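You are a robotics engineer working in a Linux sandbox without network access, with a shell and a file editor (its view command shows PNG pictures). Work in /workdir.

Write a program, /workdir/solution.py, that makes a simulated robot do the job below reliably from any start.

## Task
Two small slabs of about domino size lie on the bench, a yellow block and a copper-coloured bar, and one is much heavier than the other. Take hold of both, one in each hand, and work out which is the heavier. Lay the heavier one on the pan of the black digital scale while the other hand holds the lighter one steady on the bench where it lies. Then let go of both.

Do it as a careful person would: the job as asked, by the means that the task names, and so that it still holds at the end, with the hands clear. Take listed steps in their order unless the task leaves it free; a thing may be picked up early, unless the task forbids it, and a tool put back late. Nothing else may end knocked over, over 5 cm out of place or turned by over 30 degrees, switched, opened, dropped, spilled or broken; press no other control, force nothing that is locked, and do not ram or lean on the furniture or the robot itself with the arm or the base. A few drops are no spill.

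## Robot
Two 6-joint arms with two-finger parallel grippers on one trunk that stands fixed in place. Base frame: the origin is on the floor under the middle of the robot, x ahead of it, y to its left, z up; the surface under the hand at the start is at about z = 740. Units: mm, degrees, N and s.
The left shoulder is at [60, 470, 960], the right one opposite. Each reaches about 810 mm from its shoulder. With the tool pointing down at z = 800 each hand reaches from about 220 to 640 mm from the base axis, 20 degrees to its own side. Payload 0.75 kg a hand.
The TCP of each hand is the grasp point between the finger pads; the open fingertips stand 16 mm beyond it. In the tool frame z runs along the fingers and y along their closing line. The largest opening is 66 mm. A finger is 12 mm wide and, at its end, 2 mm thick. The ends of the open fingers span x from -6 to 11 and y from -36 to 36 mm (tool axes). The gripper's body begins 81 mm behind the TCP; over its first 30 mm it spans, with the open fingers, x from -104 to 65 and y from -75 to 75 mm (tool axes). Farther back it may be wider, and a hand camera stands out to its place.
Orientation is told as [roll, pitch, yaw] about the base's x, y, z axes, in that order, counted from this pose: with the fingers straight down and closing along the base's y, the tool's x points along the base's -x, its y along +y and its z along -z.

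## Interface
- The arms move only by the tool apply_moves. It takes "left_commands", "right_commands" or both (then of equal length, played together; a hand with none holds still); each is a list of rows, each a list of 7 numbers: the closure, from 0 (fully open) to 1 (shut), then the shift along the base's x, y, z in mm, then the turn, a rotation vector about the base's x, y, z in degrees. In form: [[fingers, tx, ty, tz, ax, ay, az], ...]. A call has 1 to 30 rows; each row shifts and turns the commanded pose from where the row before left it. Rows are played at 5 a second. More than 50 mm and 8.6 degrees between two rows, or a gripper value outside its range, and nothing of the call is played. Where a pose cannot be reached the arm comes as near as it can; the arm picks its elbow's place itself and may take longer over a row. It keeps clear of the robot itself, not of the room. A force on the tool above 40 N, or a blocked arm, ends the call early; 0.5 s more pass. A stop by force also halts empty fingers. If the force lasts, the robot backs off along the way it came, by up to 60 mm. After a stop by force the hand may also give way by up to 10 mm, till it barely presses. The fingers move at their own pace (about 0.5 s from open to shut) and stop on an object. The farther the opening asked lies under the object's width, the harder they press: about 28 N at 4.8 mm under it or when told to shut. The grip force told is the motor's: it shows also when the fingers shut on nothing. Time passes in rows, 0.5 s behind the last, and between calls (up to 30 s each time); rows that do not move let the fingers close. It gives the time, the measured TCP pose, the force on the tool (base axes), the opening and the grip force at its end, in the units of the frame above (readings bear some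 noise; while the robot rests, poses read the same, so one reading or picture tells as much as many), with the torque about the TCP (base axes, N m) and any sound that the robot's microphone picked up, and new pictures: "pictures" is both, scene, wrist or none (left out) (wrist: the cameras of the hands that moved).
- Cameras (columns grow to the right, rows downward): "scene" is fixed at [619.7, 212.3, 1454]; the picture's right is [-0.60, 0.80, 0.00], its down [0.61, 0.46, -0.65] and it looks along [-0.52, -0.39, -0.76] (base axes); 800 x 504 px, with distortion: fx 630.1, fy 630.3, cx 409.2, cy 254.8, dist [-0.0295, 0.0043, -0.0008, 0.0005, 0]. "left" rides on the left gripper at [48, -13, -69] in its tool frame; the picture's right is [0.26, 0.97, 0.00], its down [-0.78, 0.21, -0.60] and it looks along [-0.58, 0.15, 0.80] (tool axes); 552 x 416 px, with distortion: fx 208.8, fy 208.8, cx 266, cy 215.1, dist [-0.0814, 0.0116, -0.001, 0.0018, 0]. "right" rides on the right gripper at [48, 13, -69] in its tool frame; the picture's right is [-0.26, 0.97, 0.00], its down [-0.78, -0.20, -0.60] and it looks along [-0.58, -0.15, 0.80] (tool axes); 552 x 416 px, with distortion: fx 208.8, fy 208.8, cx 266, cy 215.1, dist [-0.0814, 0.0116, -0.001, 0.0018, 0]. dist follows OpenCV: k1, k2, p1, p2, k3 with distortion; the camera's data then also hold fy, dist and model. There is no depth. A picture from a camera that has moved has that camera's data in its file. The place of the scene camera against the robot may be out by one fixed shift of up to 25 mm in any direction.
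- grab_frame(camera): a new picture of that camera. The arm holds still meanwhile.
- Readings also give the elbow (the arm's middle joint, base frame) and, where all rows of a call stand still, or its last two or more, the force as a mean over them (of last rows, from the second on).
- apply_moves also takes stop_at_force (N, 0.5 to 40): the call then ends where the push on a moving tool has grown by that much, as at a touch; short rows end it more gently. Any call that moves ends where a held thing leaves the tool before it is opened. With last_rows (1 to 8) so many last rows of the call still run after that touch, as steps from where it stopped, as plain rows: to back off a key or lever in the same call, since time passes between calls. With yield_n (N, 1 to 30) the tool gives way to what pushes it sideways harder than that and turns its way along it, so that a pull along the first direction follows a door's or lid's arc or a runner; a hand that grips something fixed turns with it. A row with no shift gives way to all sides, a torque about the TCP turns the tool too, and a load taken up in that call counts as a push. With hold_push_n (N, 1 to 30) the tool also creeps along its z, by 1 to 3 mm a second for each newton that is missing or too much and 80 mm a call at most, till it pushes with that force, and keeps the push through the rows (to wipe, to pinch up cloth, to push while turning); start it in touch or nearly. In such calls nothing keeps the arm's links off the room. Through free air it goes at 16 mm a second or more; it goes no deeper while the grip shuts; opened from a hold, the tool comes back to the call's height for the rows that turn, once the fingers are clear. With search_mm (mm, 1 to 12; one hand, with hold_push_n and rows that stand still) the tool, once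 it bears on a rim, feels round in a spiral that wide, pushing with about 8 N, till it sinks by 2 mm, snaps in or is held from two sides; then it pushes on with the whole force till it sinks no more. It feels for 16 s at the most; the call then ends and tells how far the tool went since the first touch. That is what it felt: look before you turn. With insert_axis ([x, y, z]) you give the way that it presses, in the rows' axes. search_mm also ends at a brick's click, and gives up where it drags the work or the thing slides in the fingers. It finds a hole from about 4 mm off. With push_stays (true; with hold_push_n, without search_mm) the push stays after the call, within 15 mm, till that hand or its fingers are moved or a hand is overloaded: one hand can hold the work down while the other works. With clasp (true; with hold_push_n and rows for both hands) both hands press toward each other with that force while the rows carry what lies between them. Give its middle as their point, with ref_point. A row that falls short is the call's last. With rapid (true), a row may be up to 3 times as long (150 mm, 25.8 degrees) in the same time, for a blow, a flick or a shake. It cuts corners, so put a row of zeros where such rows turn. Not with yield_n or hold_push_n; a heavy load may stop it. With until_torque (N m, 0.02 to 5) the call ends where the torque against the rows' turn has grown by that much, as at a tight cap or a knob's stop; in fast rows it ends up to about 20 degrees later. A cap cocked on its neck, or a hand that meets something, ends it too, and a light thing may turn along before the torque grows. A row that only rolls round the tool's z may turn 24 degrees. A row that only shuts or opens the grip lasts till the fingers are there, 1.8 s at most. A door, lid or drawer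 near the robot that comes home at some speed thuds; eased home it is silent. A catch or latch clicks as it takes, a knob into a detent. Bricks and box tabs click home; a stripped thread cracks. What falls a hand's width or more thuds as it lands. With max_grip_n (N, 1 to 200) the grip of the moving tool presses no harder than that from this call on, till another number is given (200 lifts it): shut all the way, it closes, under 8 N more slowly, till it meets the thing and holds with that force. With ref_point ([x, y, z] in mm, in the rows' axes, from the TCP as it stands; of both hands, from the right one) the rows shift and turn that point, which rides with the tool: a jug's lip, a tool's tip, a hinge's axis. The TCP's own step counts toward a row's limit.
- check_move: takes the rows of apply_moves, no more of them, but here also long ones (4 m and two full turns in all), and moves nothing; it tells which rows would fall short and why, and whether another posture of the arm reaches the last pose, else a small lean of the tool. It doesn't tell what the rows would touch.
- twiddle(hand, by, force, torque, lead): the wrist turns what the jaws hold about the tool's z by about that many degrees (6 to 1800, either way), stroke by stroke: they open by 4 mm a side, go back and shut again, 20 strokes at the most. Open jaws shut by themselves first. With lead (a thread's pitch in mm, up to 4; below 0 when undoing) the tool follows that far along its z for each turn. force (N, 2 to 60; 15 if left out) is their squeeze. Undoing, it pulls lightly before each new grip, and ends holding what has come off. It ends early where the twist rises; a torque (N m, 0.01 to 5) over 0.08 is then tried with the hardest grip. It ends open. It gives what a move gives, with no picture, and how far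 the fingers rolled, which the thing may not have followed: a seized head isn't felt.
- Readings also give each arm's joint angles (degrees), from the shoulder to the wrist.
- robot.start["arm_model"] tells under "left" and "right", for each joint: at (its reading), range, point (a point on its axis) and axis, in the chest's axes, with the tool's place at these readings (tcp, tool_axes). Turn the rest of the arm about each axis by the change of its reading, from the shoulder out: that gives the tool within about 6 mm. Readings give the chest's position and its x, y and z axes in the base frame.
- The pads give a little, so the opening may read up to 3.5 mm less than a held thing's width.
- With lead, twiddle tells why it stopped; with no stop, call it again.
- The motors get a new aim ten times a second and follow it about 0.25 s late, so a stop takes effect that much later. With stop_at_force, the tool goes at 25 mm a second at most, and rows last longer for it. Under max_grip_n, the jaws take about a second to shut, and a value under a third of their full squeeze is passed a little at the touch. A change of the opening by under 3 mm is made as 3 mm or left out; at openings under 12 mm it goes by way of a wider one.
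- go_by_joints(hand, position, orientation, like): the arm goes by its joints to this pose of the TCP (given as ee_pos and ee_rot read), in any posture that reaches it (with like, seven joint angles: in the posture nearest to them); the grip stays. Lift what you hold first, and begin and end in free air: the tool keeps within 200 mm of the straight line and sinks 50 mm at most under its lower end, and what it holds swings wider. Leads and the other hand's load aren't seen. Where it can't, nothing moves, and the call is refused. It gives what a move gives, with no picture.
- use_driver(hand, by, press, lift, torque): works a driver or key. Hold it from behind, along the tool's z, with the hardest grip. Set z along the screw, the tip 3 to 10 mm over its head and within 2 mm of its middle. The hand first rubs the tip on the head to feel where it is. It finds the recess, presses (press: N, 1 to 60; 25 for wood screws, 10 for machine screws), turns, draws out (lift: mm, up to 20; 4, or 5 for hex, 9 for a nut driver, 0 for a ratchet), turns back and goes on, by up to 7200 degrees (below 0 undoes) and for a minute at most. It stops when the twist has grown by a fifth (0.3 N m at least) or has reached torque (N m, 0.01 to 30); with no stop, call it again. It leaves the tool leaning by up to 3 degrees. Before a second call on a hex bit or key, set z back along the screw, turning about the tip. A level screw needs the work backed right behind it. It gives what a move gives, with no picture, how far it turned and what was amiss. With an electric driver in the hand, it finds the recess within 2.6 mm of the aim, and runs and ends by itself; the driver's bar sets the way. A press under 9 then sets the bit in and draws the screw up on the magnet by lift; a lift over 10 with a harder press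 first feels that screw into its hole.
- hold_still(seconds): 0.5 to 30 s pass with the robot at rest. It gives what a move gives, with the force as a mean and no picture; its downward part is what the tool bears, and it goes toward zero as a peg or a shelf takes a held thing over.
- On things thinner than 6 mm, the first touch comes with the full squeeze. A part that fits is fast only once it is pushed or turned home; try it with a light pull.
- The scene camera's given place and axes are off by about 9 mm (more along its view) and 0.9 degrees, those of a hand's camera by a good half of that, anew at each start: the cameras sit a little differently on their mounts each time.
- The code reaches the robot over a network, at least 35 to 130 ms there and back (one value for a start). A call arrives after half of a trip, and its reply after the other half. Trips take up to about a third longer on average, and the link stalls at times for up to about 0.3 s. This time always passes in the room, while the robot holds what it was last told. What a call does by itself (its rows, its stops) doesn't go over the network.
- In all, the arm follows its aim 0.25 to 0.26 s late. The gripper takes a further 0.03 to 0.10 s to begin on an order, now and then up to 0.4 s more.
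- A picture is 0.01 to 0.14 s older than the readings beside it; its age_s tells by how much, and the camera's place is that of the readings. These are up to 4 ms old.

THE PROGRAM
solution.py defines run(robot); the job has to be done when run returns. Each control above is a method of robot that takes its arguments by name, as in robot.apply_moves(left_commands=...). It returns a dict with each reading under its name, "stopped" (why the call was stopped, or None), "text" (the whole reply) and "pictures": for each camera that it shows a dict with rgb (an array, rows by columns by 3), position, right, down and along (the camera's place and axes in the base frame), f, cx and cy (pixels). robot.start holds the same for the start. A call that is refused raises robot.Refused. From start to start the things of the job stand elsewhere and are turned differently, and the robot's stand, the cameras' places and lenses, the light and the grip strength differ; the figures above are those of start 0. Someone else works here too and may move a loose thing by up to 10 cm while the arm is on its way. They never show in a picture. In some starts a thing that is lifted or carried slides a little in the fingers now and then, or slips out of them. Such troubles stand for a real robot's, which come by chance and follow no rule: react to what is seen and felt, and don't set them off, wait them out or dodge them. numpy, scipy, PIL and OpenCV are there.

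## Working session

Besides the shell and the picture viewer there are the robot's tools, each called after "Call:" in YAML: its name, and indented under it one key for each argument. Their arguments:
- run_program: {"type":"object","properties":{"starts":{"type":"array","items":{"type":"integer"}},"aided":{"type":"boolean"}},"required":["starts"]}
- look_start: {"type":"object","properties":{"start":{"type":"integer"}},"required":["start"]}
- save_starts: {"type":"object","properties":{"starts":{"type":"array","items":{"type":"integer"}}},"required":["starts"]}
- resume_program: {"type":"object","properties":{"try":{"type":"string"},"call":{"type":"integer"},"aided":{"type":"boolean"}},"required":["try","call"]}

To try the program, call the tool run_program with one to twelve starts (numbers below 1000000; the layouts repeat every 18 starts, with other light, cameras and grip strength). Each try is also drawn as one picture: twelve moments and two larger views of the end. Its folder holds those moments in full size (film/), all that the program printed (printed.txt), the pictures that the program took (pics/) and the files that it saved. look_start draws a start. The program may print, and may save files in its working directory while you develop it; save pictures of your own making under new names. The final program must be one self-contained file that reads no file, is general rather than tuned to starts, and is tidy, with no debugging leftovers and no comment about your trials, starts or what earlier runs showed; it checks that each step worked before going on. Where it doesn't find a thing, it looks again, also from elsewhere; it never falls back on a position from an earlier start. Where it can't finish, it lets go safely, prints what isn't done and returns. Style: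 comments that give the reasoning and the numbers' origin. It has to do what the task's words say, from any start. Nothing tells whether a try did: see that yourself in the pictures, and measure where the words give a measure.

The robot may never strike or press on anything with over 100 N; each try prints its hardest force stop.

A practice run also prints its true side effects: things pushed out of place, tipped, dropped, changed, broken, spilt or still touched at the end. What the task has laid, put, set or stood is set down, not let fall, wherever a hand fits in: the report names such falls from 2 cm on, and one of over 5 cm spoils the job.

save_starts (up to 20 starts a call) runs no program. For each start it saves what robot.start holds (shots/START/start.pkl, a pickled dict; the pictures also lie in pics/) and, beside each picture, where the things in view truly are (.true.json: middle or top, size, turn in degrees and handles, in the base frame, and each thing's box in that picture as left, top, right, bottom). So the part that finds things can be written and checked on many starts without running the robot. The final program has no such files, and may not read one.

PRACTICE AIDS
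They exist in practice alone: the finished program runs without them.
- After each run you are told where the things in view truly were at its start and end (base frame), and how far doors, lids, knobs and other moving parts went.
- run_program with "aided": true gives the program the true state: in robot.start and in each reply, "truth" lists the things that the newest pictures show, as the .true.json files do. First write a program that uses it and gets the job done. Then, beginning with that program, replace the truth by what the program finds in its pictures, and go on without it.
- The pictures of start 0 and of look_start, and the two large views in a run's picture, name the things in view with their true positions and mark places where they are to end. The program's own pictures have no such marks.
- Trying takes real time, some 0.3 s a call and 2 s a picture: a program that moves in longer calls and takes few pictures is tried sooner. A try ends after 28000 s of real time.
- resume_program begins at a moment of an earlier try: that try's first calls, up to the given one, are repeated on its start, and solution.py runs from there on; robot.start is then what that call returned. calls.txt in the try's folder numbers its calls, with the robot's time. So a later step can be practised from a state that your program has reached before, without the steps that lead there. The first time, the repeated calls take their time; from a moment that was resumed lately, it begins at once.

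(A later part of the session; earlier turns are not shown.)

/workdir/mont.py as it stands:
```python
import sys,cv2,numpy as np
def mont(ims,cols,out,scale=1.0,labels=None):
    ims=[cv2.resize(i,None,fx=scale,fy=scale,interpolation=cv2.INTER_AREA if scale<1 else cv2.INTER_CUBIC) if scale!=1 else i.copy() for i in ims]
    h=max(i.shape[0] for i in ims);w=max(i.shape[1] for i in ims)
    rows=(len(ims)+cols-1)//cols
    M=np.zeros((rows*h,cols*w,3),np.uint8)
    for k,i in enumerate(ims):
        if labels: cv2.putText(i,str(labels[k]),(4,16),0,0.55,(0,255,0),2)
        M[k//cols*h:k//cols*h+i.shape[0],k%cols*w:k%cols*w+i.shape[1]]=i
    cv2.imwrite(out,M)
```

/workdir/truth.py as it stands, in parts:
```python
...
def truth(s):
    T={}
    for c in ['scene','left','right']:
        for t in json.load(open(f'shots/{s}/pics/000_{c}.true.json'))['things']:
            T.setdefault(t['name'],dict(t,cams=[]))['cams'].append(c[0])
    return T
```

View /workdir/view/r.png

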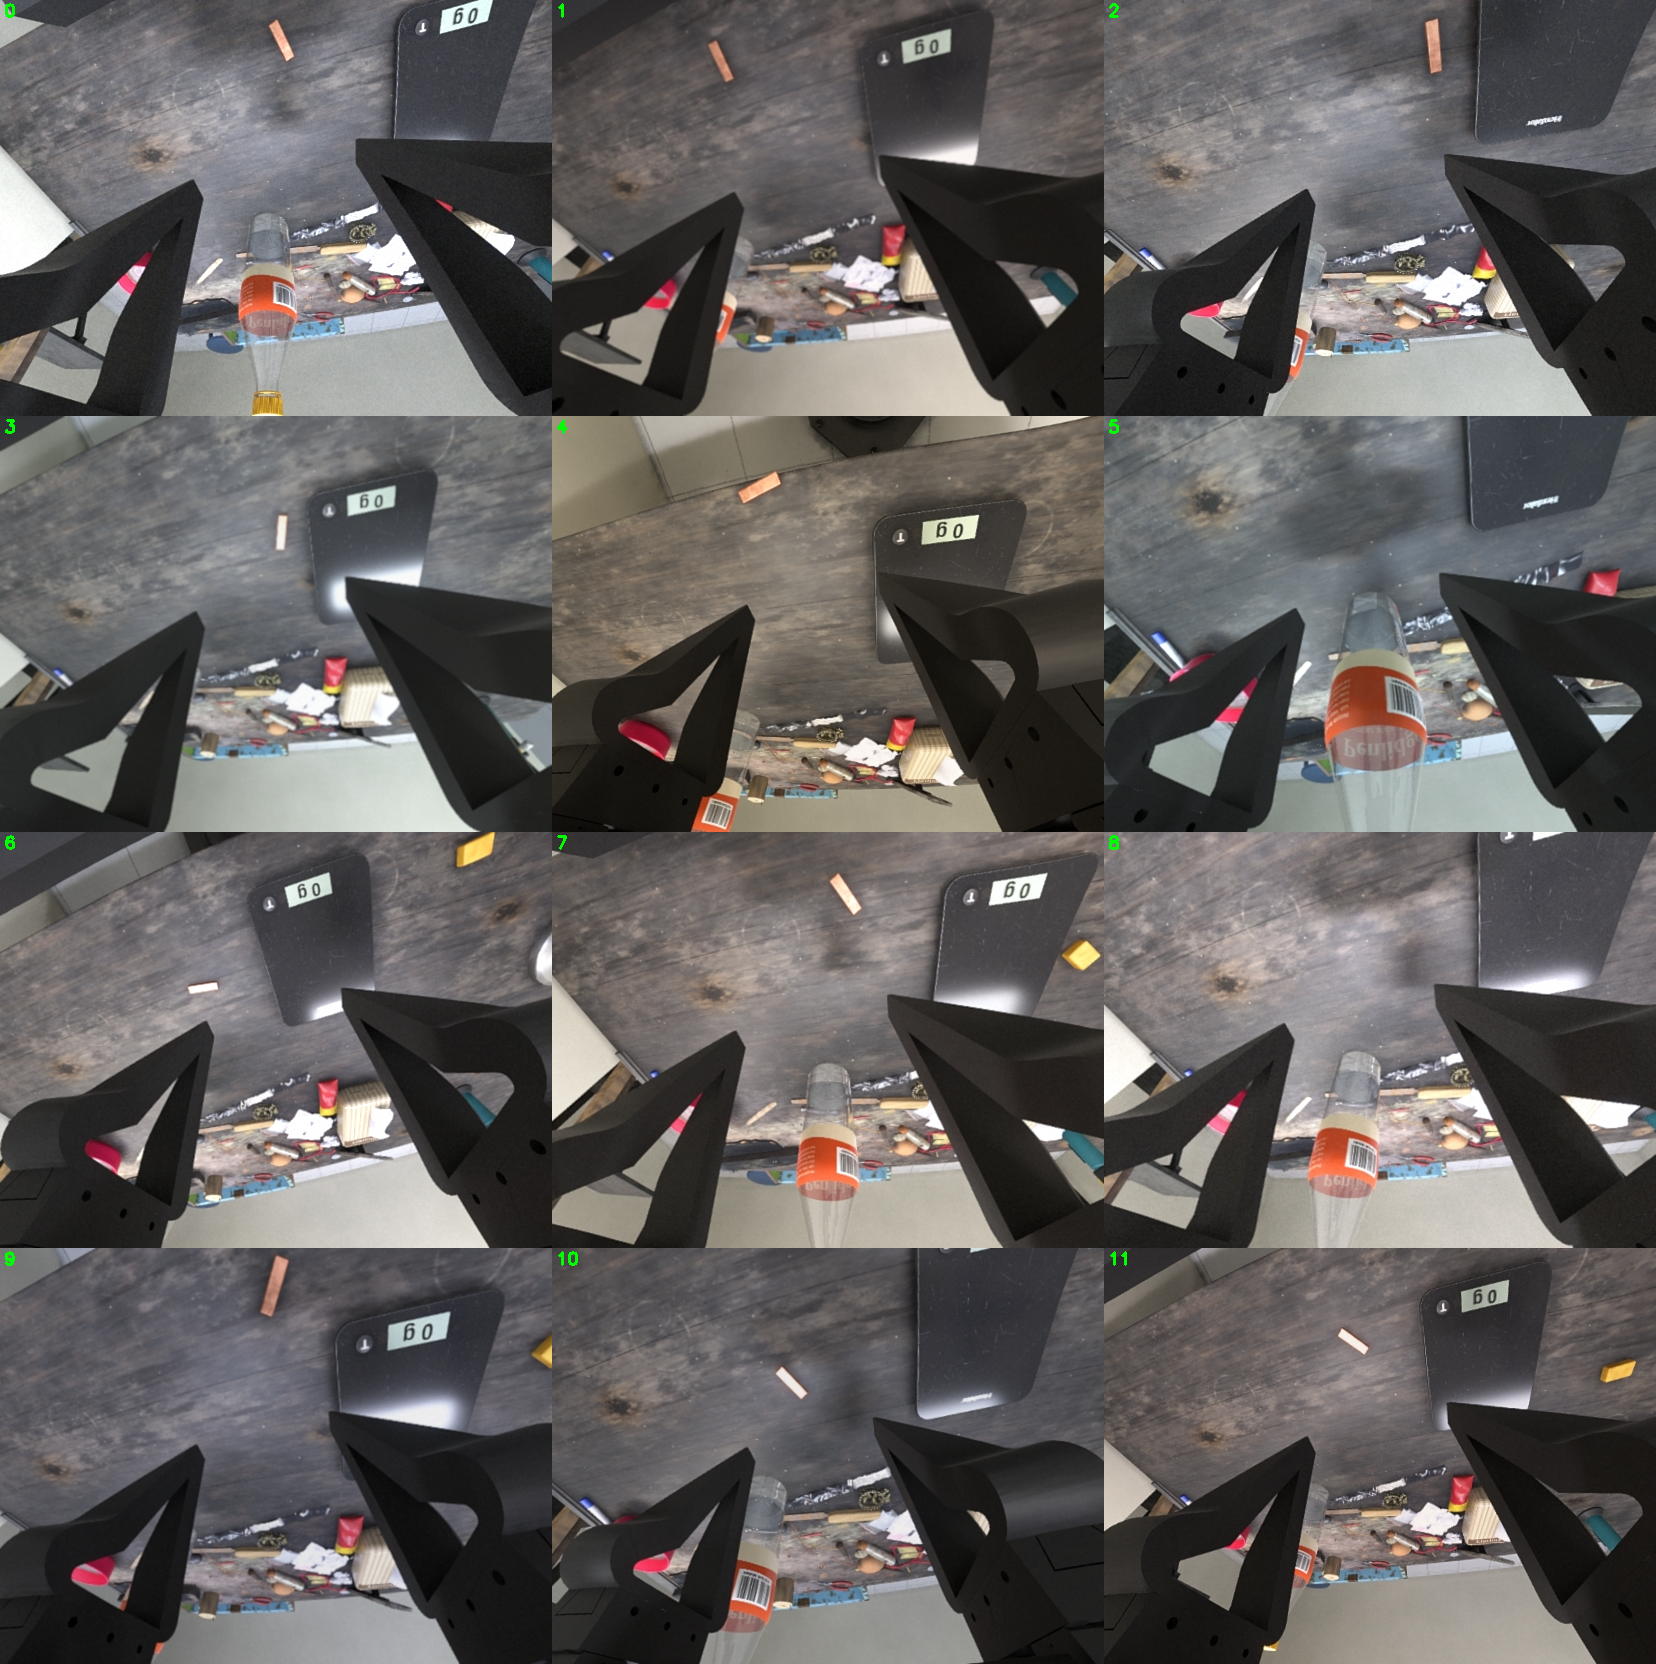

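View /workdir/view/l.png

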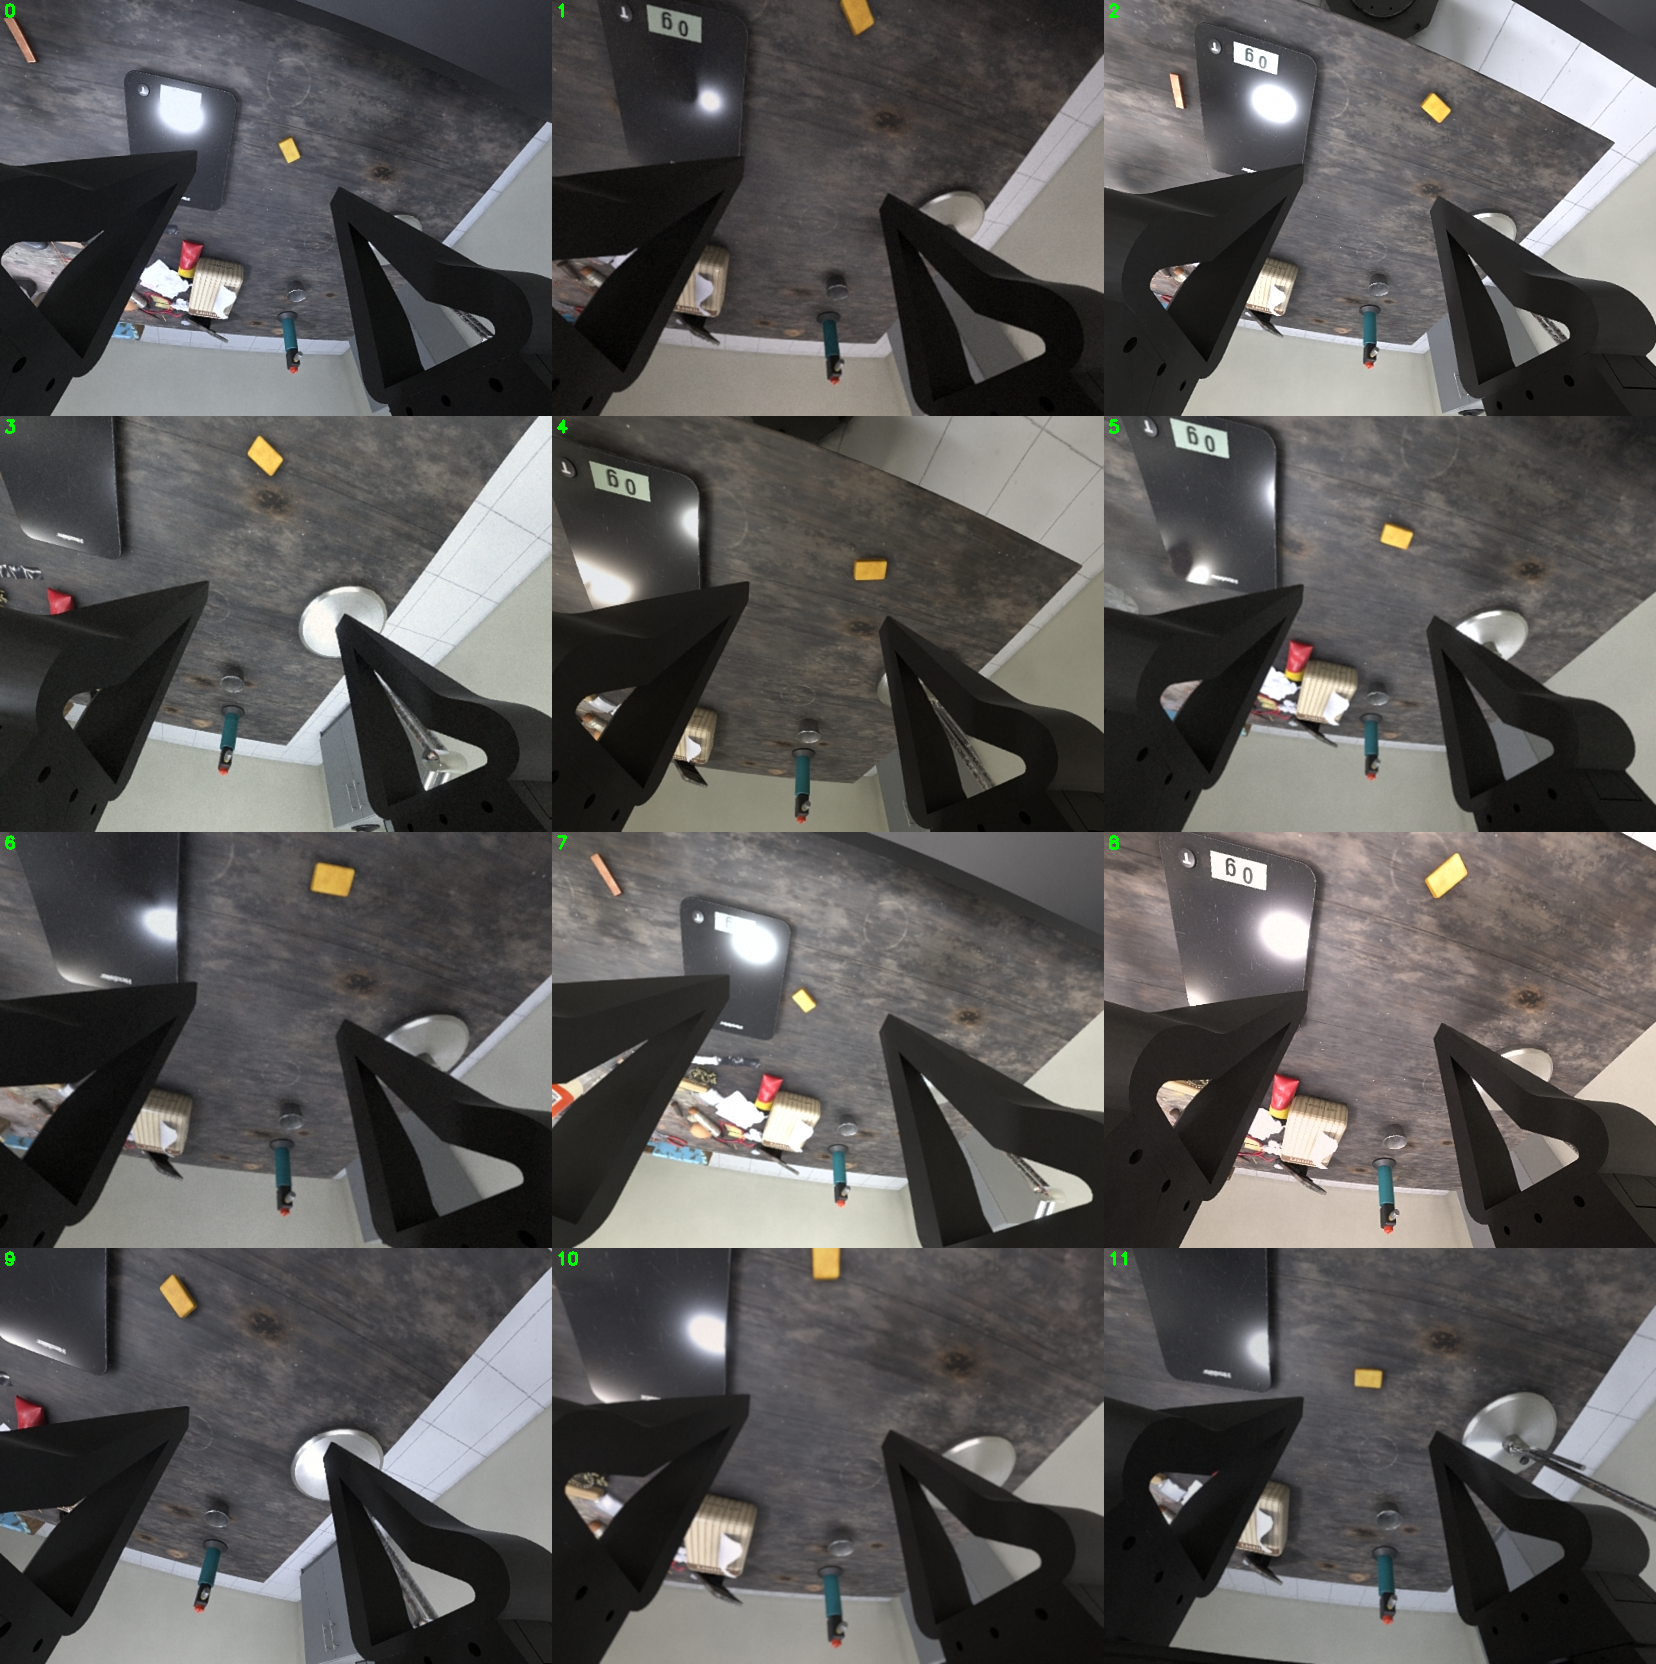

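```bash
cd /workdir; mkdir -p exp; cat > exp/base.py <<'E'
import numpy as np, pickle, cv2, os, sys
from scipy.spatial.transform import Rotation as Rot
R0=np.diag([-1.,1,-1])
H=('left','right')
def rotm(r): return Rot.from_euler('xyz',r,degrees=True).as_matrix()@R0
class B:
    def __init__(s,robot):
        s.r=robot; s.last=robot.start; s.log=[('start',robot.start)]
        s.cp={h:np.array(robot.start[h+'_ee_pos'],float) for h in H}
        s.cR={h:rotm(robot.start[h+'_ee_rot']) for h in H}
        s.g={h:0. for h in H}
        s.truth={}
        s.upd(robot.start)
    def upd(s,rep):
        t=rep.get('truth')
        if t:
            if isinstance(t,dict): t=t.get('things',t)
            for x in t: s.truth[x['name']]=x
    def show(s,tag,hands=H):
        r=s.last
        print(tag,'t=%.1f'%r['time_s'],r['stopped'] or '',*['| %s p-c %s z %.1f rot %s F %s gap %.1f/%.1f'%(h[0],np.round(np.array(r[h+'_ee_pos'])-s.cp[h],1),r[h+'_ee_pos'][2],r[h+'_ee_rot'],r[h+'_contact_force'],r[h+'_finger_gap'],r[h+'_finger_force']) for h in hands])
    def rec(s,tag,rep):
        s.last=rep; s.upd(rep); s.log.append((tag,dict(rep,cp={h:s.cp[h].copy() for h in H})))
        return rep
    def go(s,tag,goals,step=25,n=None,still=0,**kw):
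        # goals: hand -> (pos, R or None, grip or None)
        D={}
        N=1
        for h,(p,R,g) in goals.items():
            d=np.array(p,float)-s.cp[h]
            rv=Rot.from_matrix((s.cR[h] if R is None else R)@s.cR[h].T).as_rotvec(degrees=True)
            N=max(N,int(np.ceil(np.linalg.norm(d)/step)),int(np.ceil(np.linalg.norm(rv)/8)))
            D[h]=(d,rv)
            if g is not None: s.g[h]=g
            s.cp[h]=np.array(p,float)
            if R is not None: s.cR[h]=R
        N=n or N
        a={h+'_commands':[[s.g[h],*map(float,d/N),*map(float,rv/N)]]*N+[[s.g[h],0,0,0,0,0,0]]*still for h,(d,rv) in D.items()}
        return s.rec(tag,s.r.apply_moves(**a,**kw))
    def by(s,tag,d,**kw):
        return s.go(tag,{h:(s.cp[h]+np.array(v),None,None) for h,v in d.items()},**kw)
    def save(s): pickle.dump(s.log,open('log.pkl','wb'))
def wrap(a,p=180): return (a+p/2)%p-p/2
E
cat > exp/e1.py <<'E'
def run(robot):
    b=B(robot)
    print(os.getcwd(), type(robot.start.get('truth')), list(b.truth))
    T={'left':b.truth['beeswax block'],'right':b.truth['copper ingot']}
    G={h:(np.r_[T[h]['centre'][:2],900],rotm([0,0,wrap(T[h]['yaw'])]),1-(48 if h=='left' else 38)/66) for h in H}
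    r=b.go('hover',G,pictures='both',still=2); b.show('hover'); print(r['text'])
    for z in (870,840,810,790):
        b.go('z%d'%z,{h:(np.r_[G[h][0][:2],z],None,None) for h in H},pictures='wrist',still=2); b.show('z%d'%z)
    r=b.rec('hold',robot.hold_still(seconds=3)); b.show('hold'); print(r['text'])
    for k in range(16):
        b.by('dn%d'%k,{h:(0,0,-3) for h in H},pictures='wrist' if k%3==0 else 'none',still=2); b.show('dn cz %.0f'%b.cp['left'][2])
    b.go('shut',{h:(b.cp[h],None,1.) for h in H},pictures='both',still=4); b.show('shut')
    for k in range(14):
        b.by('up%d'%k,{h:(0,0,3) for h in H},pictures='wrist' if k%3==0 else 'none',still=2); b.show('up cz %.0f'%b.cp['left'][2],); print('    ',b.truth['beeswax block']['centre'],b.truth['copper ingot']['centre'])
    b.save()
E
cat exp/base.py exp/e1.py > solution.py
```

```text
(no output)
```

Call:
run_program:
  starts: [0]
  aided: true

```text
start 0: the program ran to its end; ended at 50 s after 37 calls; force stops 1, the hardest at 44 N; side effects: beeswax is still touched; picture: runs/002_start0/film.png
truly, at the start (base frame, mm): beeswax block middle [348.0, 80.0, 747.0], turned -139.0 degrees; copper ingot middle [275.0, -339.0, 744.0], turned 16.0 degrees; kitchen scale pan top [408.0, -106.0, 758.0], turned -90.0 degrees; lid middle [588.0, -443.0, 1053.0], turned 90.0 degrees; water bottle middle [588.0, -443.0, 899.0], turned 90.0 degrees; kitchen scale middle [390.0, -106.0, 749.0], turned -90.0 degrees; kitchen scale tare button middle [304.0, -161.0, 759.0], slid to -0.0 (shut 0.0, open 2.0); long plastic wrapper middle [605.0, -263.0, 743.0], its own corners [[644.0, -413.0, 746.0], [588.0, -110.0, 740.0], [563.0, -114.0, 742.0], [619.0, -416.0, 740.0]], 100% lying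 open; brass filigree ornament middle [647.0, -240.0, 749.0], turned 82.0 degrees
truly, at the end (base frame, mm): beeswax block middle [341.0, 89.0, 774.0], turned -139.0 degrees; copper ingot middle [341.0, -281.0, 744.0], turned 28.0 degrees; kitchen scale pan top [408.0, -106.0, 758.0], turned -90.0 degrees; kitchen scale tare button middle [304.0, -161.0, 759.0], slid to -0.0 (shut 0.0, open 2.0); kitchen scale middle [390.0, -106.0, 749.0], turned -90.0 degrees; water bottle middle [588.0, -443.0, 899.0], turned 90.0 degrees; long plastic wrapper middle [605.0, -263.0, 743.0], its own corners [[644.0, -413.0, 746.0], [588.0, -110.0, 740.0], [563.0, -114.0, 742.0], [619.0, -416.0, 740.0]], 100% lying open; desk lamp middle [609.0, 384.0, 968.0], turned 90.0 degrees; brass filigree ornament middle [647.0, -240.0, 749.0], turned 82.0 degrees; flat file middle [678.0, -386.0, 748.0], turned 90.0 degrees
truly, parts that move: kitchen scale tare button slides from 0 (shut) to 2 (open) mm: -0 at the start, -0 to -0 on the way, -0 at the end
0.0/21.1
     [342.0, 88.0, 748.0] [341.0, -281.0, 744.0]
up cz 757 t=39.2  | l p-c [-4.5  6.6  0.5] z 757.5 rot [0.8, -0.5, 40.9] F [2.1, -1.8, -9.3] gap 24.1/28.5 | r p-c [-2.5 -1.2  8.4] z 765.4 rot [0.2, 0.1, 16.0] F [2.4, 1.7, -12.0] gap 0.0/21.0
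     [341.0, 89.0, 749.0] [341.0, -281.0, 744.0]
up cz 760 t=40.5  | l p-c [-4.8  6.5 -0.6] z 759.4 rot [0.8, -0.5, 40.9] F [3.8, -6.7, -9.7] gap 24.1/27.9 | r p-c [-3.  -1.6  8. ] z 768.0 rot [0.2, 0.3, 16.0] F [0.3, 1.0, -11.7] gap 0.0/21.2
     [341.0, 89.0, 751.0] [341.0, -281.0, 744.0]
up cz 763 t=41.7  | l p-c [-5.1  7.4 -1.5] z 761.5 rot [1.2, -0.6, 40.9] F [-0.6, 0.8, -10.1] gap 24.1/27.9 | r p-c [-2.6 -1.6  8.6] z 771.6 rot [0.2, 0.1, 16.0] F [2.4, 1.7, -11.7] gap 0.0/20.8
     [340.0, 90.0, 753.0] [341.0, -281.0, 744.0]
up cz 766 t=43.0  | l p-c [-5.1  7.4 -0.4] z 765.6 rot [1.1, -0.6, 40.9] F [0.1, -0.4, -10.3] gap 24.1/28.2 | r p-c [-2.3 -1.9  8.4] z 774.4 rot [0.2, 0.1, 16.0] F [1.9, 3.5, -12.0] gap 0.0/21.3
     [340.0, 90.0, 757.0] [341.0, -281.0, 744.0]
up cz 769 t=44.2  | l p-c [-4.9  7.2 -1.7] z 767.3 rot [1.2, -0.6, 40.9] F [-0.5, 1.4, -10.1] gap 24.1/27.6 | r p-c [-2.5 -2.2  9.1] z 778.1 rot [0.2, 0.1, 16.0] F [2.8, 1.8, -12.4] gap 0.0/21.1
     [340.0, 90.0, 759.0] [341.0, -281.0, 744.0]
up cz 772 t=45.4  | l p-c [-4.3  6.4  0.1] z 772.1 rot [0.9, -0.6, 41.0] F [3.2, -4.3, -10.1] gap 24.1/27.8 | r p-c [-3.2 -2.4  7.9] z 779.9 rot [0.2, 0.3, 16.0] F [0.8, 1.9, -12.5] gap 0.0/21.5
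     [341.0, 89.0, 764.0] [341.0, -281.0, 744.0]
up cz 775 t=46.7  | l p-c [-4.4  6.7  0.2] z 775.2 rot [1.0, -0.6, 41.0] F [3.6, -4.5, -10.2] gap 24.1/28.1 | r p-c [-3.7 -2.8  7.5] z 782.5 rot [0.1, 0.5, 16.0] F [-1.3, -1.7, -12.9] gap 0.0/21.3
     [341.0, 89.0, 767.0] [341.0, -281.0, 744.0]
up cz 778 t=47.9  | l p-c [-4.7  6.6 -0.8] z 777.2 rot [1.0, -0.6, 41.0] F [3.4, -3.3, -9.0] gap 24.1/28.0 | r p-c [-3.6 -2.9  7.8] z 785.8 rot [0.1, 0.5, 16.1] F [-0.8, -1.4, -12.7] gap 0.0/21.3
     [341.0, 89.0, 769.0] [341.0, -281.0, 744.0]
up cz 781 t=49.1  | l p-c [-4.6  6.6 -1.1] z 779.9 rot [1.0, -0.6, 41.0] F [2.7, -2.4, -9.1] gap 24.1/27.6 | r p-c [-3.4 -2.5  8.3] z 789.3 rot [0.1, 0.4, 16.1] F [-0.3, -1.1, -12.7] gap 0.0/20.7
     [341.0, 89.0, 771.0] [341.0, -281.0, 744.0]
up cz 784 t=50.4  | l p-c [-4.3  6.9 -1.7] z 782.3 rot [1.1, -0.6, 41.0] F [1.5, -1.8, -9.2] gap 24.1/27.6 | r p-c [-3.5 -2.8  7.8] z 791.8 rot [0.1, 0.4, 16.1] F [-0.9, 0.1, -11.8] gap 0.0/20.8
     [341.0, 89.0, 774.0] [341.0, -281.0, 744.0]
```

```bash
cd /workdir; ls runs/002_start0 runs/002_start0/pics | head -40; head -62 runs/002_start0/printed.txt | cut -c1-260
```

```text
runs/002_start0:
calls.txt
film
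film.png
log.pkl
pics
printed.txt
solution.py

runs/002_start0/pics:
000_left.json
000_left.png
000_right.json
000_right.png
000_scene.json
000_scene.png
001_left.json
001_left.png
001_right.json
001_right.png
001_scene.json
001_scene.png
002_left.json
002_left.png
002_right.json
002_right.png
003_left.json
003_left.png
003_right.json
003_right.png
004_left.json
004_left.png
004_right.json
004_right.png
005_left.json
005_left.png
005_right.json
005_right.png
008_left.json
008_left.png
/workdir/runs/002_start0 <class 'list'> ['beeswax block', 'copper ingot', 'kitchen scale pan', 'lid', 'water bottle', 'kitchen scale', 'kitchen scale tare button', 'long plastic wrapper', 'brass filigree ornament']
hover t=2.4  | l p-c [-3.4  3.6 -8.9] z 891.1 rot [1.4, -0.5, 40.8] F [11.4, -14.9, -1.1] gap 47.9/0.1 | r p-c [ 0.7 -1.   8.3] z 908.3 rot [0.3, -0.6, 15.8] F [2.8, -0.4, 8.0] gap 38.1/0.0
time_s: 2.4
left_ee_pos: [344.6, 83.6, 891.1]
left_ee_rot: [1.4, -0.5, 40.8]
left_contact_force: [11.4, -14.9, -1.1]
left_mean force: [10.72, -14.78, -0.87]
left_ft_torque: [0.27, 0.28, 0.01]
left_finger_gap: 47.9
left_finger_force: 0.1
left_joint angles: [53.8, 30.0, 0.0, 79.3, -0.4, 72.1, 94.6]
left_elbow: [179.1, 307.0, 1190.1]
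right_ee_pos: [275.7, -340.0, 908.3]
right_ee_rot: [0.3, -0.6, 15.8]
right_contact_force: [2.8, -0.4, 8.0]
right_mean force: [2.54, 0.1, 7.42]
right_ft_torque: [-0.29, 0.33, -0.01]
right_finger_gap: 38.1
right_finger_force: 0.0
right_joint angles: [31.0, -12.3, 0.0, 134.0, 0.2, 57.6, 15.1]
right_elbow: [54.9, -472.9, 1266.0]
left joints allow a turn about the tool's z of: [270.0, -80.0]
right joints allow a turn about the tool's z of: [160.0, -190.0]
chest position: [-0.2, 0.0, 959.8]
chest axes: [[1.0, 0.0, 0.0], [0.0, 1.0, 0.0], [0.0, 0.0, 1.0]]
z870 t=3.9  | l p-c [-2.6  2.5  7.5] z 877.5 rot [-0.5, -0.4, 40.8] F [1.3, -2.8, 5.2] gap 47.9/0.0 | r p-c [0.8 0.1 5.4] z 875.4 rot [0.3, -0.6, 16.0] F [1.6, 1.1, 7.7] gap 38.1/0.0
z840 t=5.3  | l p-c [-1.2  1.8 11.1] z 851.1 rot [-0.7, -0.4, 40.9] F [1.5, -2.3, 5.9] gap 47.9/0.1 | r p-c [-0.3  0.3  4.8] z 844.8 rot [0.3, -0.6, 16.1] F [3.8, 0.5, 7.2] gap 38.1/0.1
z810 t=6.7  | l p-c [ 0.4  0.2 10.4] z 820.4 rot [-0.7, -0.3, 40.9] F [2.5, -1.2, 6.4] gap 47.9/0.0 | r p-c [0.3 0.6 5.7] z 815.7 rot [0.3, -0.7, 16.0] F [3.2, 2.3, 8.5] gap 38.1/0.2
z790 t=8.0  | l p-c [-0.3  0.9  9.9] z 799.9 rot [-0.7, -0.3, 41.0] F [2.1, -2.1, 6.1] gap 47.9/0.2 | r p-c [0.8 0.1 6.2] z 796.2 rot [0.3, -0.6, 16.1] F [1.9, 3.6, 7.8] gap 38.1/0.0
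hold t=11.6  | l p-c [-1.   1.5  8.9] z 798.9 rot [-0.5, -0.4, 40.9] F [0.9, 0.2, 5.1] gap 47.9/0.0 | r p-c [ 0.  -0.4  5.6] z 795.6 rot [0.3, -0.5, 16.1] F [1.8, 1.0, 7.0] gap 38.1/0.1
time_s: 11.6
left_ee_pos: [347.0, 81.5, 798.9]
left_ee_rot: [-0.5, -0.4, 40.9]
left_contact_force: [0.9, 0.2, 5.1]
left_mean force: [1.04, -0.99, 5.39]
left_ft_torque: [0.24, 0.24, 0.05]
left_finger_gap: 47.9
left_finger_force: 0.0
left_joint angles: [53.7, 37.5, 0.0, 85.5, -0.4, 56.5, 94.8]
left_elbow: [196.0, 285.1, 1162.1]
right_ee_pos: [275.0, -339.4, 795.6]
right_ee_rot: [0.3, -0.5, 16.1]
right_contact_force: [1.8, 1.0, 7.0]
right_mean force: [2.35, 2.26, 7.62]
right_ft_torque: [-0.21, 0.3, 0.05]
right_finger_gap: 38.1
right_finger_force: 0.1
right_joint angles: [31.2, 6.5, 0.0, 142.1, 0.4, 30.8, 14.7]
right_elbow: [140.0, -421.9, 1251.0]
chest position: [-0.2, 0.0, 959.8]
chest axes: [[1.0, 0.0, 0.0], [0.0, 1.0, 0.0], [0.0, 0.0, 1.0]]
dn cz 787 t=12.9  | l p-c [-0.8  1.5  9.3] z 796.3 rot [-0.6, -0.4, 40.9] F [3.1, -2.6, 6.3] gap 47.9/0.1 | r p-c [-0.4 -0.3  4.8] z 791.8 rot [0.3, -0.4, 16.1] F [-0.9, -0.7, 7.1] gap 38.1/0.1
dn cz 784 t=14.1  | l p-c [-0.9  1.5 10. ] z 794.0 rot [-0.6, -0.4, 40.9] F [0.5, -0.3, 5.4] gap 47.9/0.1 | r p-c [ 0.2 -0.1  5.1] z 789.1 rot [0.3, -0.5, 16.1] F [0.6, 1.0, 7.2] gap 38.1/0.2
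dn cz 781 t=15.3  | l p-c [-0.9  1.8 10.2] z 791.2 rot [-0.7, -0.4, 40.9] F [2.1, -2.2, 5.1] gap 47.9/0.0 | r p-c [ 0.4 -0.2  5.4] z 786.4 rot [0.3, -0.5, 16.1] F [1.3, 1.2, 8.0] gap 38.1/0.1
dn cz 778 t=16.6  | l p-c [-0.9  2.3 10.4] z 788.4 rot [-0.7, -0.4, 40.9] F [1.6, -2.1, 6.6] gap 47.9/0.0 | r p-c [0.6 0.2 5. ] z 783.0 rot [0.3, -0.6, 16.1] F [1.9, 1.4, 7.7] gap 38.1/0.0
dn cz 775 t=17.8  | l p-c [-1.2  2.2 10.8] z 785.8 rot [-0.7, -0.4, 40.9] F [1.5, -2.0, 6.1] gap 47.9/0.1 | r p-c [0.8 0.1 5.5] z 780.5 rot [0.4, -0.6, 16.0] F [3.5, 2.8, 7.8] gap 38.1/0.1
dn cz 772 t=19.0  | l p-c [-1.3  2.7 10.1] z 782.1 rot [-0.7, -0.4, 40.9] F [2.1, -1.2, 6.0] gap 47.9/0.0 | r p-c [ 1.  -0.1  4.9] z 776.9 rot [0.4, -0.6, 16.1] F [2.5, 2.7, 5.7] gap 38.1/0.1
dn cz 769 t=20.2  | l p-c [-1.4  2.7 10.1] z 779.1 rot [-0.7, -0.4, 40.9] F [2.3, -1.9, 5.3] gap 47.9/0.1 | r p-c [0.8 0.  5.4] z 774.4 rot [0.4, -0.6, 16.1] F [3.6, 2.8, 7.5] gap 38.1/0.0
dn cz 766 t=21.5  | l p-c [-2.2  3.5  9.6] z 775.6 rot [-0.5, -0.4, 40.9] F [-0.7, 2.0, 5.5] gap 47.9/0.0 | r p-c [ 0.7 -0.3  6. ] z 772.0 rot [0.4, -0.6, 16.1] F [2.6, 2.7, 7.6] gap 38.1/0.1
dn cz 763 t=22.7  | l p-c [-2.   3.4  9.6] z 772.6 rot [-0.5, -0.4, 40.9] F [-0.4, 1.3, 5.1] gap 47.9/0.1 | r p-c [-0.2 -0.9  4.8] z 767.8 rot [0.3, -0.3, 16.1] F [-1.4, -0.4, 7.4] gap 38.1/0.0
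dn cz 760 t=23.9  | l p-c [-2.1  3.4  9.7] z 769.7 rot [-0.4, -0.4, 40.9] F [-1.3, 3.1, 5.9] gap 47.9/0.1 | r p-c [ 0.  -0.3  5.4] z 765.4 rot [0.3, -0.5, 16.1] F [1.7, -0.5, 7.9] gap 38.1/0.0
dn cz 757 t=25.2  | l p-c [-2.   3.2  9.9] z 766.9 rot [-0.4, -0.4, 40.9] F [-1.5, 2.3, 5.1] gap 47.9/0.0 | r p-c [ 0.2 -0.2  4. ] z 761.0 rot [0.3, -0.5, 16.1] F [1.5, 0.7, 7.2] gap 38.1/0.0
```

View /workdir/runs/002_start0/film.png

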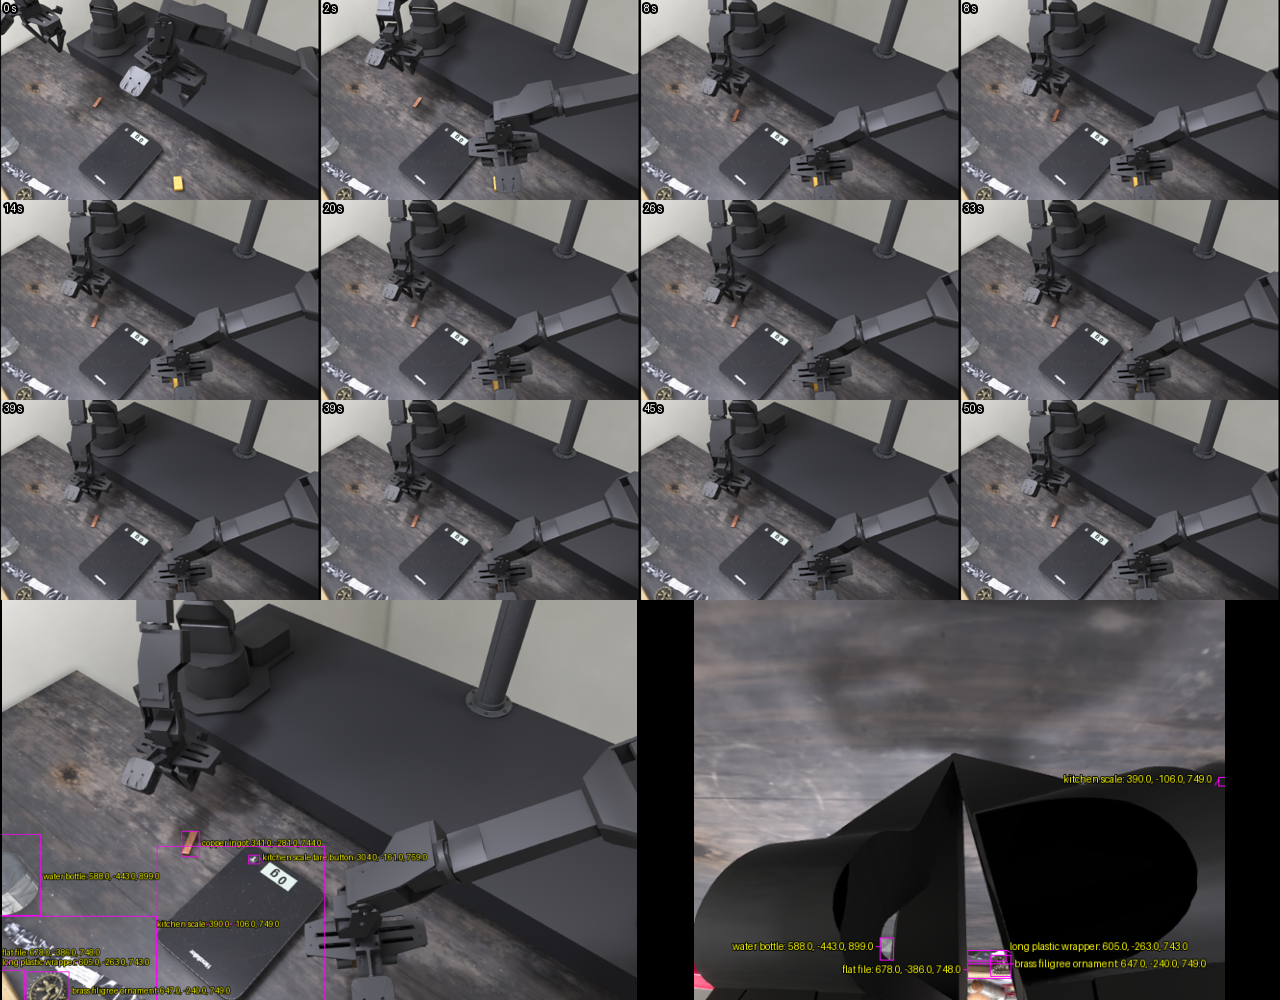

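```bash
cd /workdir; sed -n 63,80p runs/002_start0/printed.txt | cut -c1-330; python3 -c "
from mont import *
import glob
f=sorted(glob.glob('runs/002_start0/pics/*left.png'));print([x[-12:-9] for x in f])
g=[f[i] for i in (1,3,5,8,10,12)]
mont([cv2.imread(x) for x in g]+[cv2.imread(x.replace('left','right')) for x in g[:3]],3,'view/a.png',1,[x[-12:] for x in g+g[:3]])
"
```

```text
dn cz 754 t=26.4  | l p-c [-2.1  3.6  9.7] z 763.7 rot [-0.4, -0.4, 40.9] F [-3.2, 1.7, 6.1] gap 47.9/0.1 | r p-c [ 0.  -0.5  4.7] z 758.7 rot [0.3, -0.5, 16.0] F [1.7, 1.0, 7.6] gap 38.1/0.0
dn cz 751 t=27.6  | l p-c [-1.8  3.3 10. ] z 761.0 rot [-0.5, -0.4, 40.9] F [-0.7, 2.0, 5.4] gap 47.9/0.0 | r p-c [-0.1 -0.6  4.7] z 755.7 rot [0.3, -0.5, 16.0] F [1.0, -0.1, 10.2] gap 38.1/0.8
dn cz 748 t=28.9  | l p-c [-2.1  3.5 10.4] z 758.4 rot [-0.4, -0.4, 41.0] F [-2.4, 2.9, 5.7] gap 47.9/0.1 | r p-c [ 0.1 -0.6  7.6] z 755.6 rot [0.3, -0.5, 16.0] F [-3.7, -2.8, 23.7] gap 38.4/0.9
dn cz 745 t=30.1  | l p-c [-1.8  3.  11.1] z 756.1 rot [-0.5, -0.4, 41.0] F [-3.2, 3.7, 8.5] gap 47.9/0.0 | r p-c [ 0.2 -0.6 10.5] z 755.5 rot [0.4, -0.6, 16.0] F [-2.8, -2.7, 35.3] gap 38.6/2.0
dn cz 742 t=31.1 stopped in row 3 (right hand): the force on the tool passed its limit at 44 N (the readings are from after the stop); the commanded pose is now the measured one | l p-c [-1.6  2.8 14.2] z 756.2 rot [-0.6, -0.4, 41.0] F [1.8, -2.5, 2.4] gap 46.8/0.0 | r p-c [ 0.1 -0.7 13.7] z 755.7 rot [0.4, -0.6, 16.0] F [-1.9, 
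shut t=33.0  | l p-c [-1.4  2.5 14.2] z 756.2 rot [-0.7, -0.4, 41.0] F [1.5, -2.4, 0.6] gap 24.1/28.0 | r p-c [ 0.5 -0.8 13.8] z 755.8 rot [0.4, -0.7, 15.9] F [2.5, 1.1, 3.2] gap 0.0/21.5
up cz 745 t=34.2  | l p-c [-1.5  2.5 11.3] z 756.3 rot [-0.7, -0.4, 41.0] F [2.1, -0.8, -2.6] gap 24.1/28.1 | r p-c [ 0.  -1.2 10.7] z 755.7 rot [0.4, -0.5, 16.0] F [2.0, 0.6, -7.8] gap 0.0/21.2
     [344.0, 85.0, 748.0] [341.0, -281.0, 744.0]
up cz 748 t=35.5  | l p-c [-2.9  4.6  8.6] z 756.6 rot [0.0, -0.5, 41.0] F [-1.6, 2.5, -4.6] gap 24.1/27.7 | r p-c [-2.  -2.6  9. ] z 757.0 rot [0.2, 0.2, 15.9] F [1.7, 0.4, -11.5] gap 0.0/21.2
     [342.0, 87.0, 748.0] [341.0, -281.0, 744.0]
up cz 751 t=36.8  | l p-c [-3.2  4.9  5.9] z 756.9 rot [0.1, -0.5, 40.9] F [3.2, -4.3, -6.6] gap 24.1/27.9 | r p-c [-2.7 -1.5  8.5] z 759.5 rot [0.2, 0.2, 15.9] F [2.6, 0.6, -12.3] gap 0.0/21.2
     [342.0, 87.0, 748.0] [341.0, -281.0, 744.0]
up cz 754 t=38.0  | l p-c [-3.7  5.6  3. ] z 757.0 rot [0.3, -0.5, 40.9] F [5.7, -7.2, -7.1] gap 24.1/28.1 | r p-c [-2.4 -1.1  9. ] z 763.0 rot [0.2, 0.0, 16.0] F [4.5, 3.8, -12.2] gap 0.0/21.1
     [342.0, 88.0, 748.0] [341.0, -281.0, 744.0]
up cz 757 t=39.2  | l p-c [-4.5  6.6  0.5] z 757.5 rot [0.8, -0.5, 40.9] F [2.1, -1.8, -9.3] gap 24.1/28.5 | r p-c [-2.5 -1.2  8.4] z 765.4 rot [0.2, 0.1, 16.0] F [2.4, 1.7, -12.0] gap 0.0/21.0
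     [341.0, 89.0, 749.0] [341.0, -281.0, 744.0]
up cz 760 t=40.5  | l p-c [-4.8  6.5 -0.6] z 759.4 rot [0.8, -0.5, 40.9] F [3.8, -6.7, -9.7] gap 24.1/27.9 | r p-c [-3.  -1.6  8. ] z 768.0 rot [0.2, 0.3, 16.0] F [0.3, 1.0, -11.7] gap 0.0/21.2
     [341.0, 89.0, 751.0] [341.0, -281.0, 744.0]
['000', '001', '002', '003', '004', '005', '008', '012', '015', '019', '023', '026', '027', '028', '031', '035', '038', '042']
```

View /workdir/view/a.png

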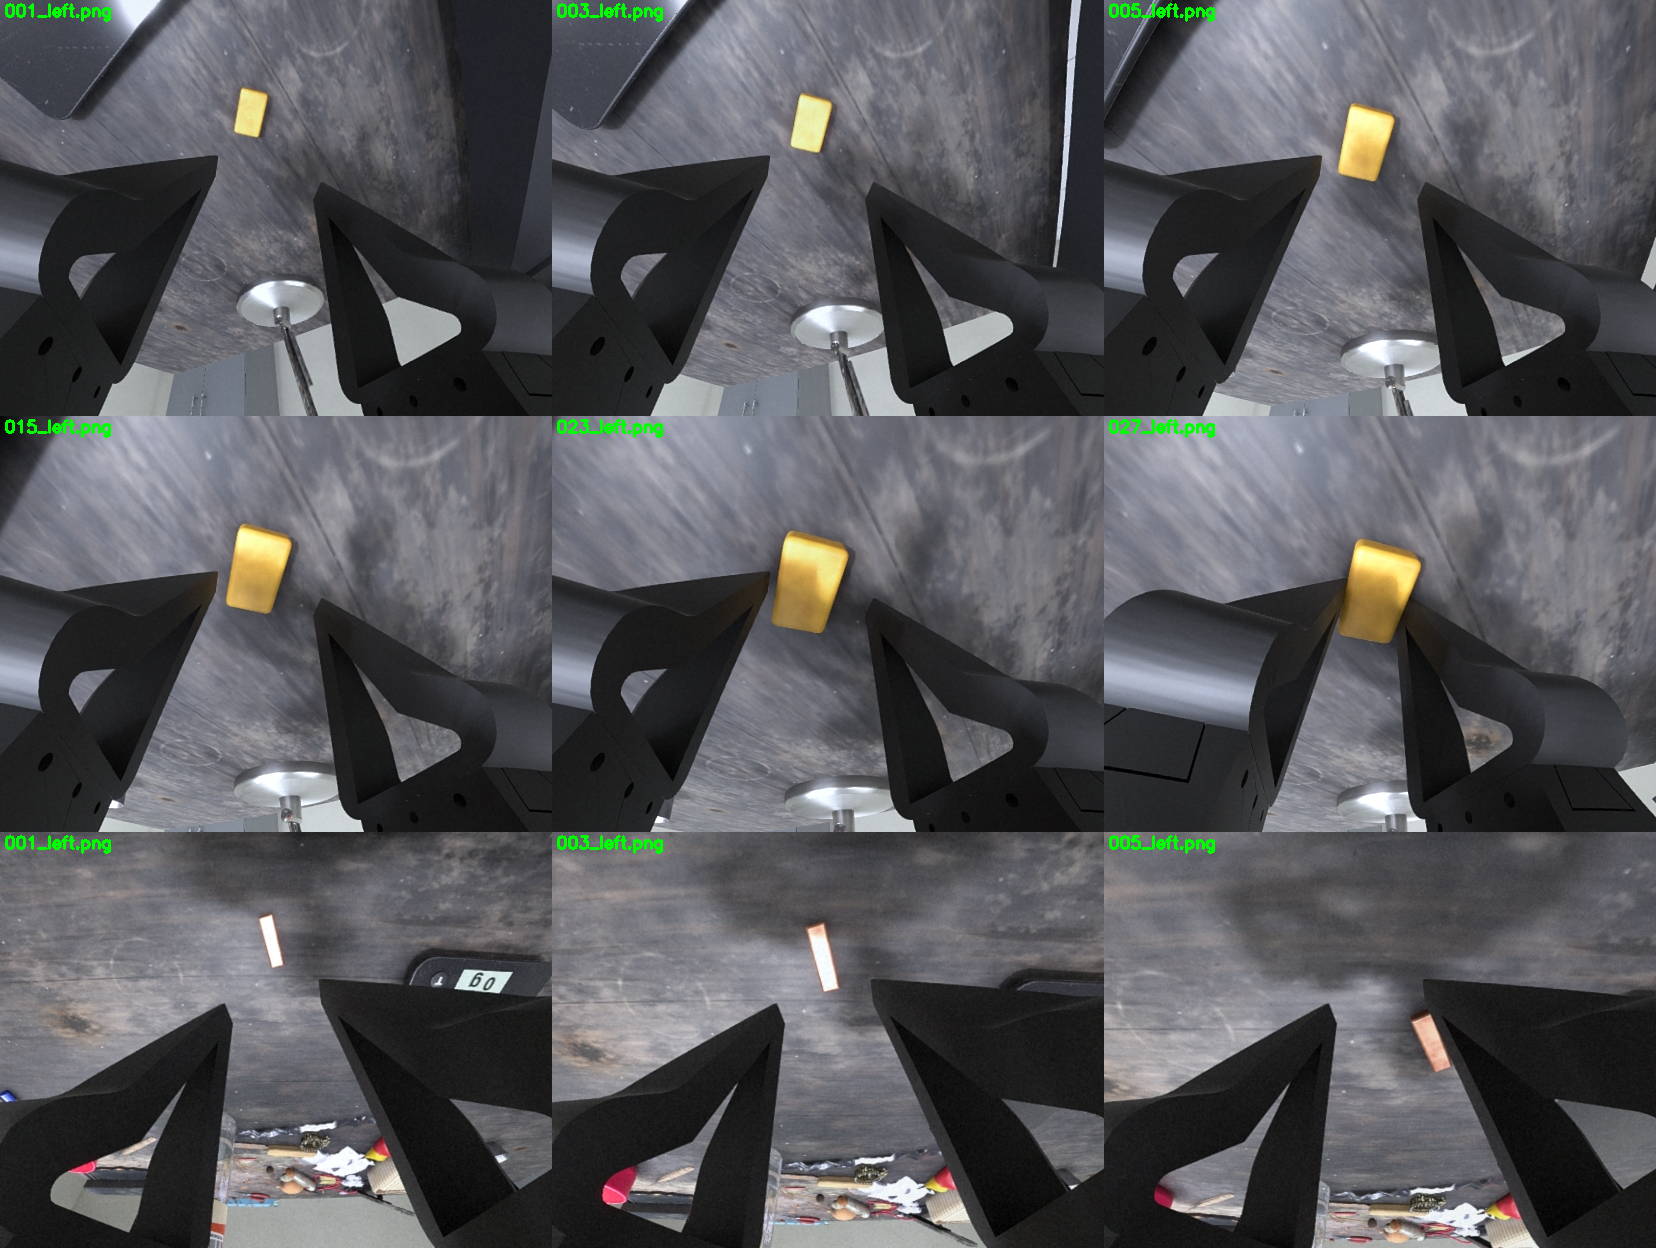

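```bash
cd /workdir; python3 - <<'E'
s=open('exp/base.py').read()
s=s.replace("        s.last=rep; s.upd(rep);","""        if rep.get('stopped') and 'now the measured' in rep['stopped']:
            for h in H: s.cp[h]=np.array(rep[h+'_ee_pos'],float); s.cR[h]=rotm(rep[h+'_ee_rot'])
        s.last=rep; s.upd(rep);""")
s+='''
NM={'left':'beeswax block','right':'copper ingot'}
OP={'left':1-48/66,'right':1-38/66}
def pos(b,h): return np.array(b.last[h+'_ee_pos'],float)
def approach(b,zs=(900,850,810,790,790,775)):
    off={h:np.zeros(3) for h in H}
    for k,z in enumerate(zs):
        G={h:(np.r_[b.truth[NM[h]]['centre'][:2],z],rotm([0,0,wrap(b.truth[NM[h]]['yaw'])]),OP[h]) for h in H}
        b.go('z%d'%z,{h:(G[h][0]-off[h],G[h][1],G[h][2]) for h in H},pictures='wrist',still=2)
        if k: off={h:pos(b,h)-b.cp[h] for h in H}
    b.show('appr')
def touch(b):
    done={}
    for k in range(25):
        hs=[h for h in H if h not in done]
        if not hs: break
        z0={h:(pos(b,h)[2]-b.cp[h][2]) for h in hs}
        if k==0: ref=z0
        b.by('dn',{h:(0,0,-2) for h in hs},pictures='none',still=1)
        for h in hs:
            if pos(b,h)[2]-b.cp[h][2]>ref[h]+2.5 and pos(b,h)[2]<763: done[h]=(pos(b,h)[2],pos(b,h)[2]-ref[h])
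    b.show('touch'); print(done)
    return done
'''
open('exp/base.py','w').write(s)
E
cat > exp/e2.py <<'E'
def run(robot):
    b=B(robot)
    approach(b)
    d=touch(b)
    lo={h:np.r_[b.cp[h][:2],d[h][1]+4] for h in H}
    def cyc(tag,n,rows,amp=22):
        for k in range(n+1):
            b.go(tag+'_up',{h:(lo[h]+[0,0,amp],None,None) for h in H},n=rows,still=5,pictures='none')
            b.go(tag+'_dn',{h:(lo[h],None,None) for h in H},n=rows,still=5,pictures='none')
    for rep in range(2):
        cyc('E_fast',8,2); cyc('E_slow',8,12)
        b.go('d',{h:(lo[h]-[0,0,3.5],None,None) for h in H},still=2,pictures='none')
        b.go('shut',{h:(b.cp[h],None,1.) for h in H},pictures='wrist',still=4); b.show('shut')
        cyc('L_fast',8,2); cyc('L_slow',8,12)
        b.go('d',{h:(lo[h]-[0,0,3.5],None,None) for h in H},still=2,pictures='wrist'); b.show('down')
        b.go('open',{h:(b.cp[h],None,OP[h]) for h in H},pictures='wrist',still=4); b.show('open')
    b.save()
E
cat exp/base.py exp/e2.py > solution.py
```

```text
(no output)
```

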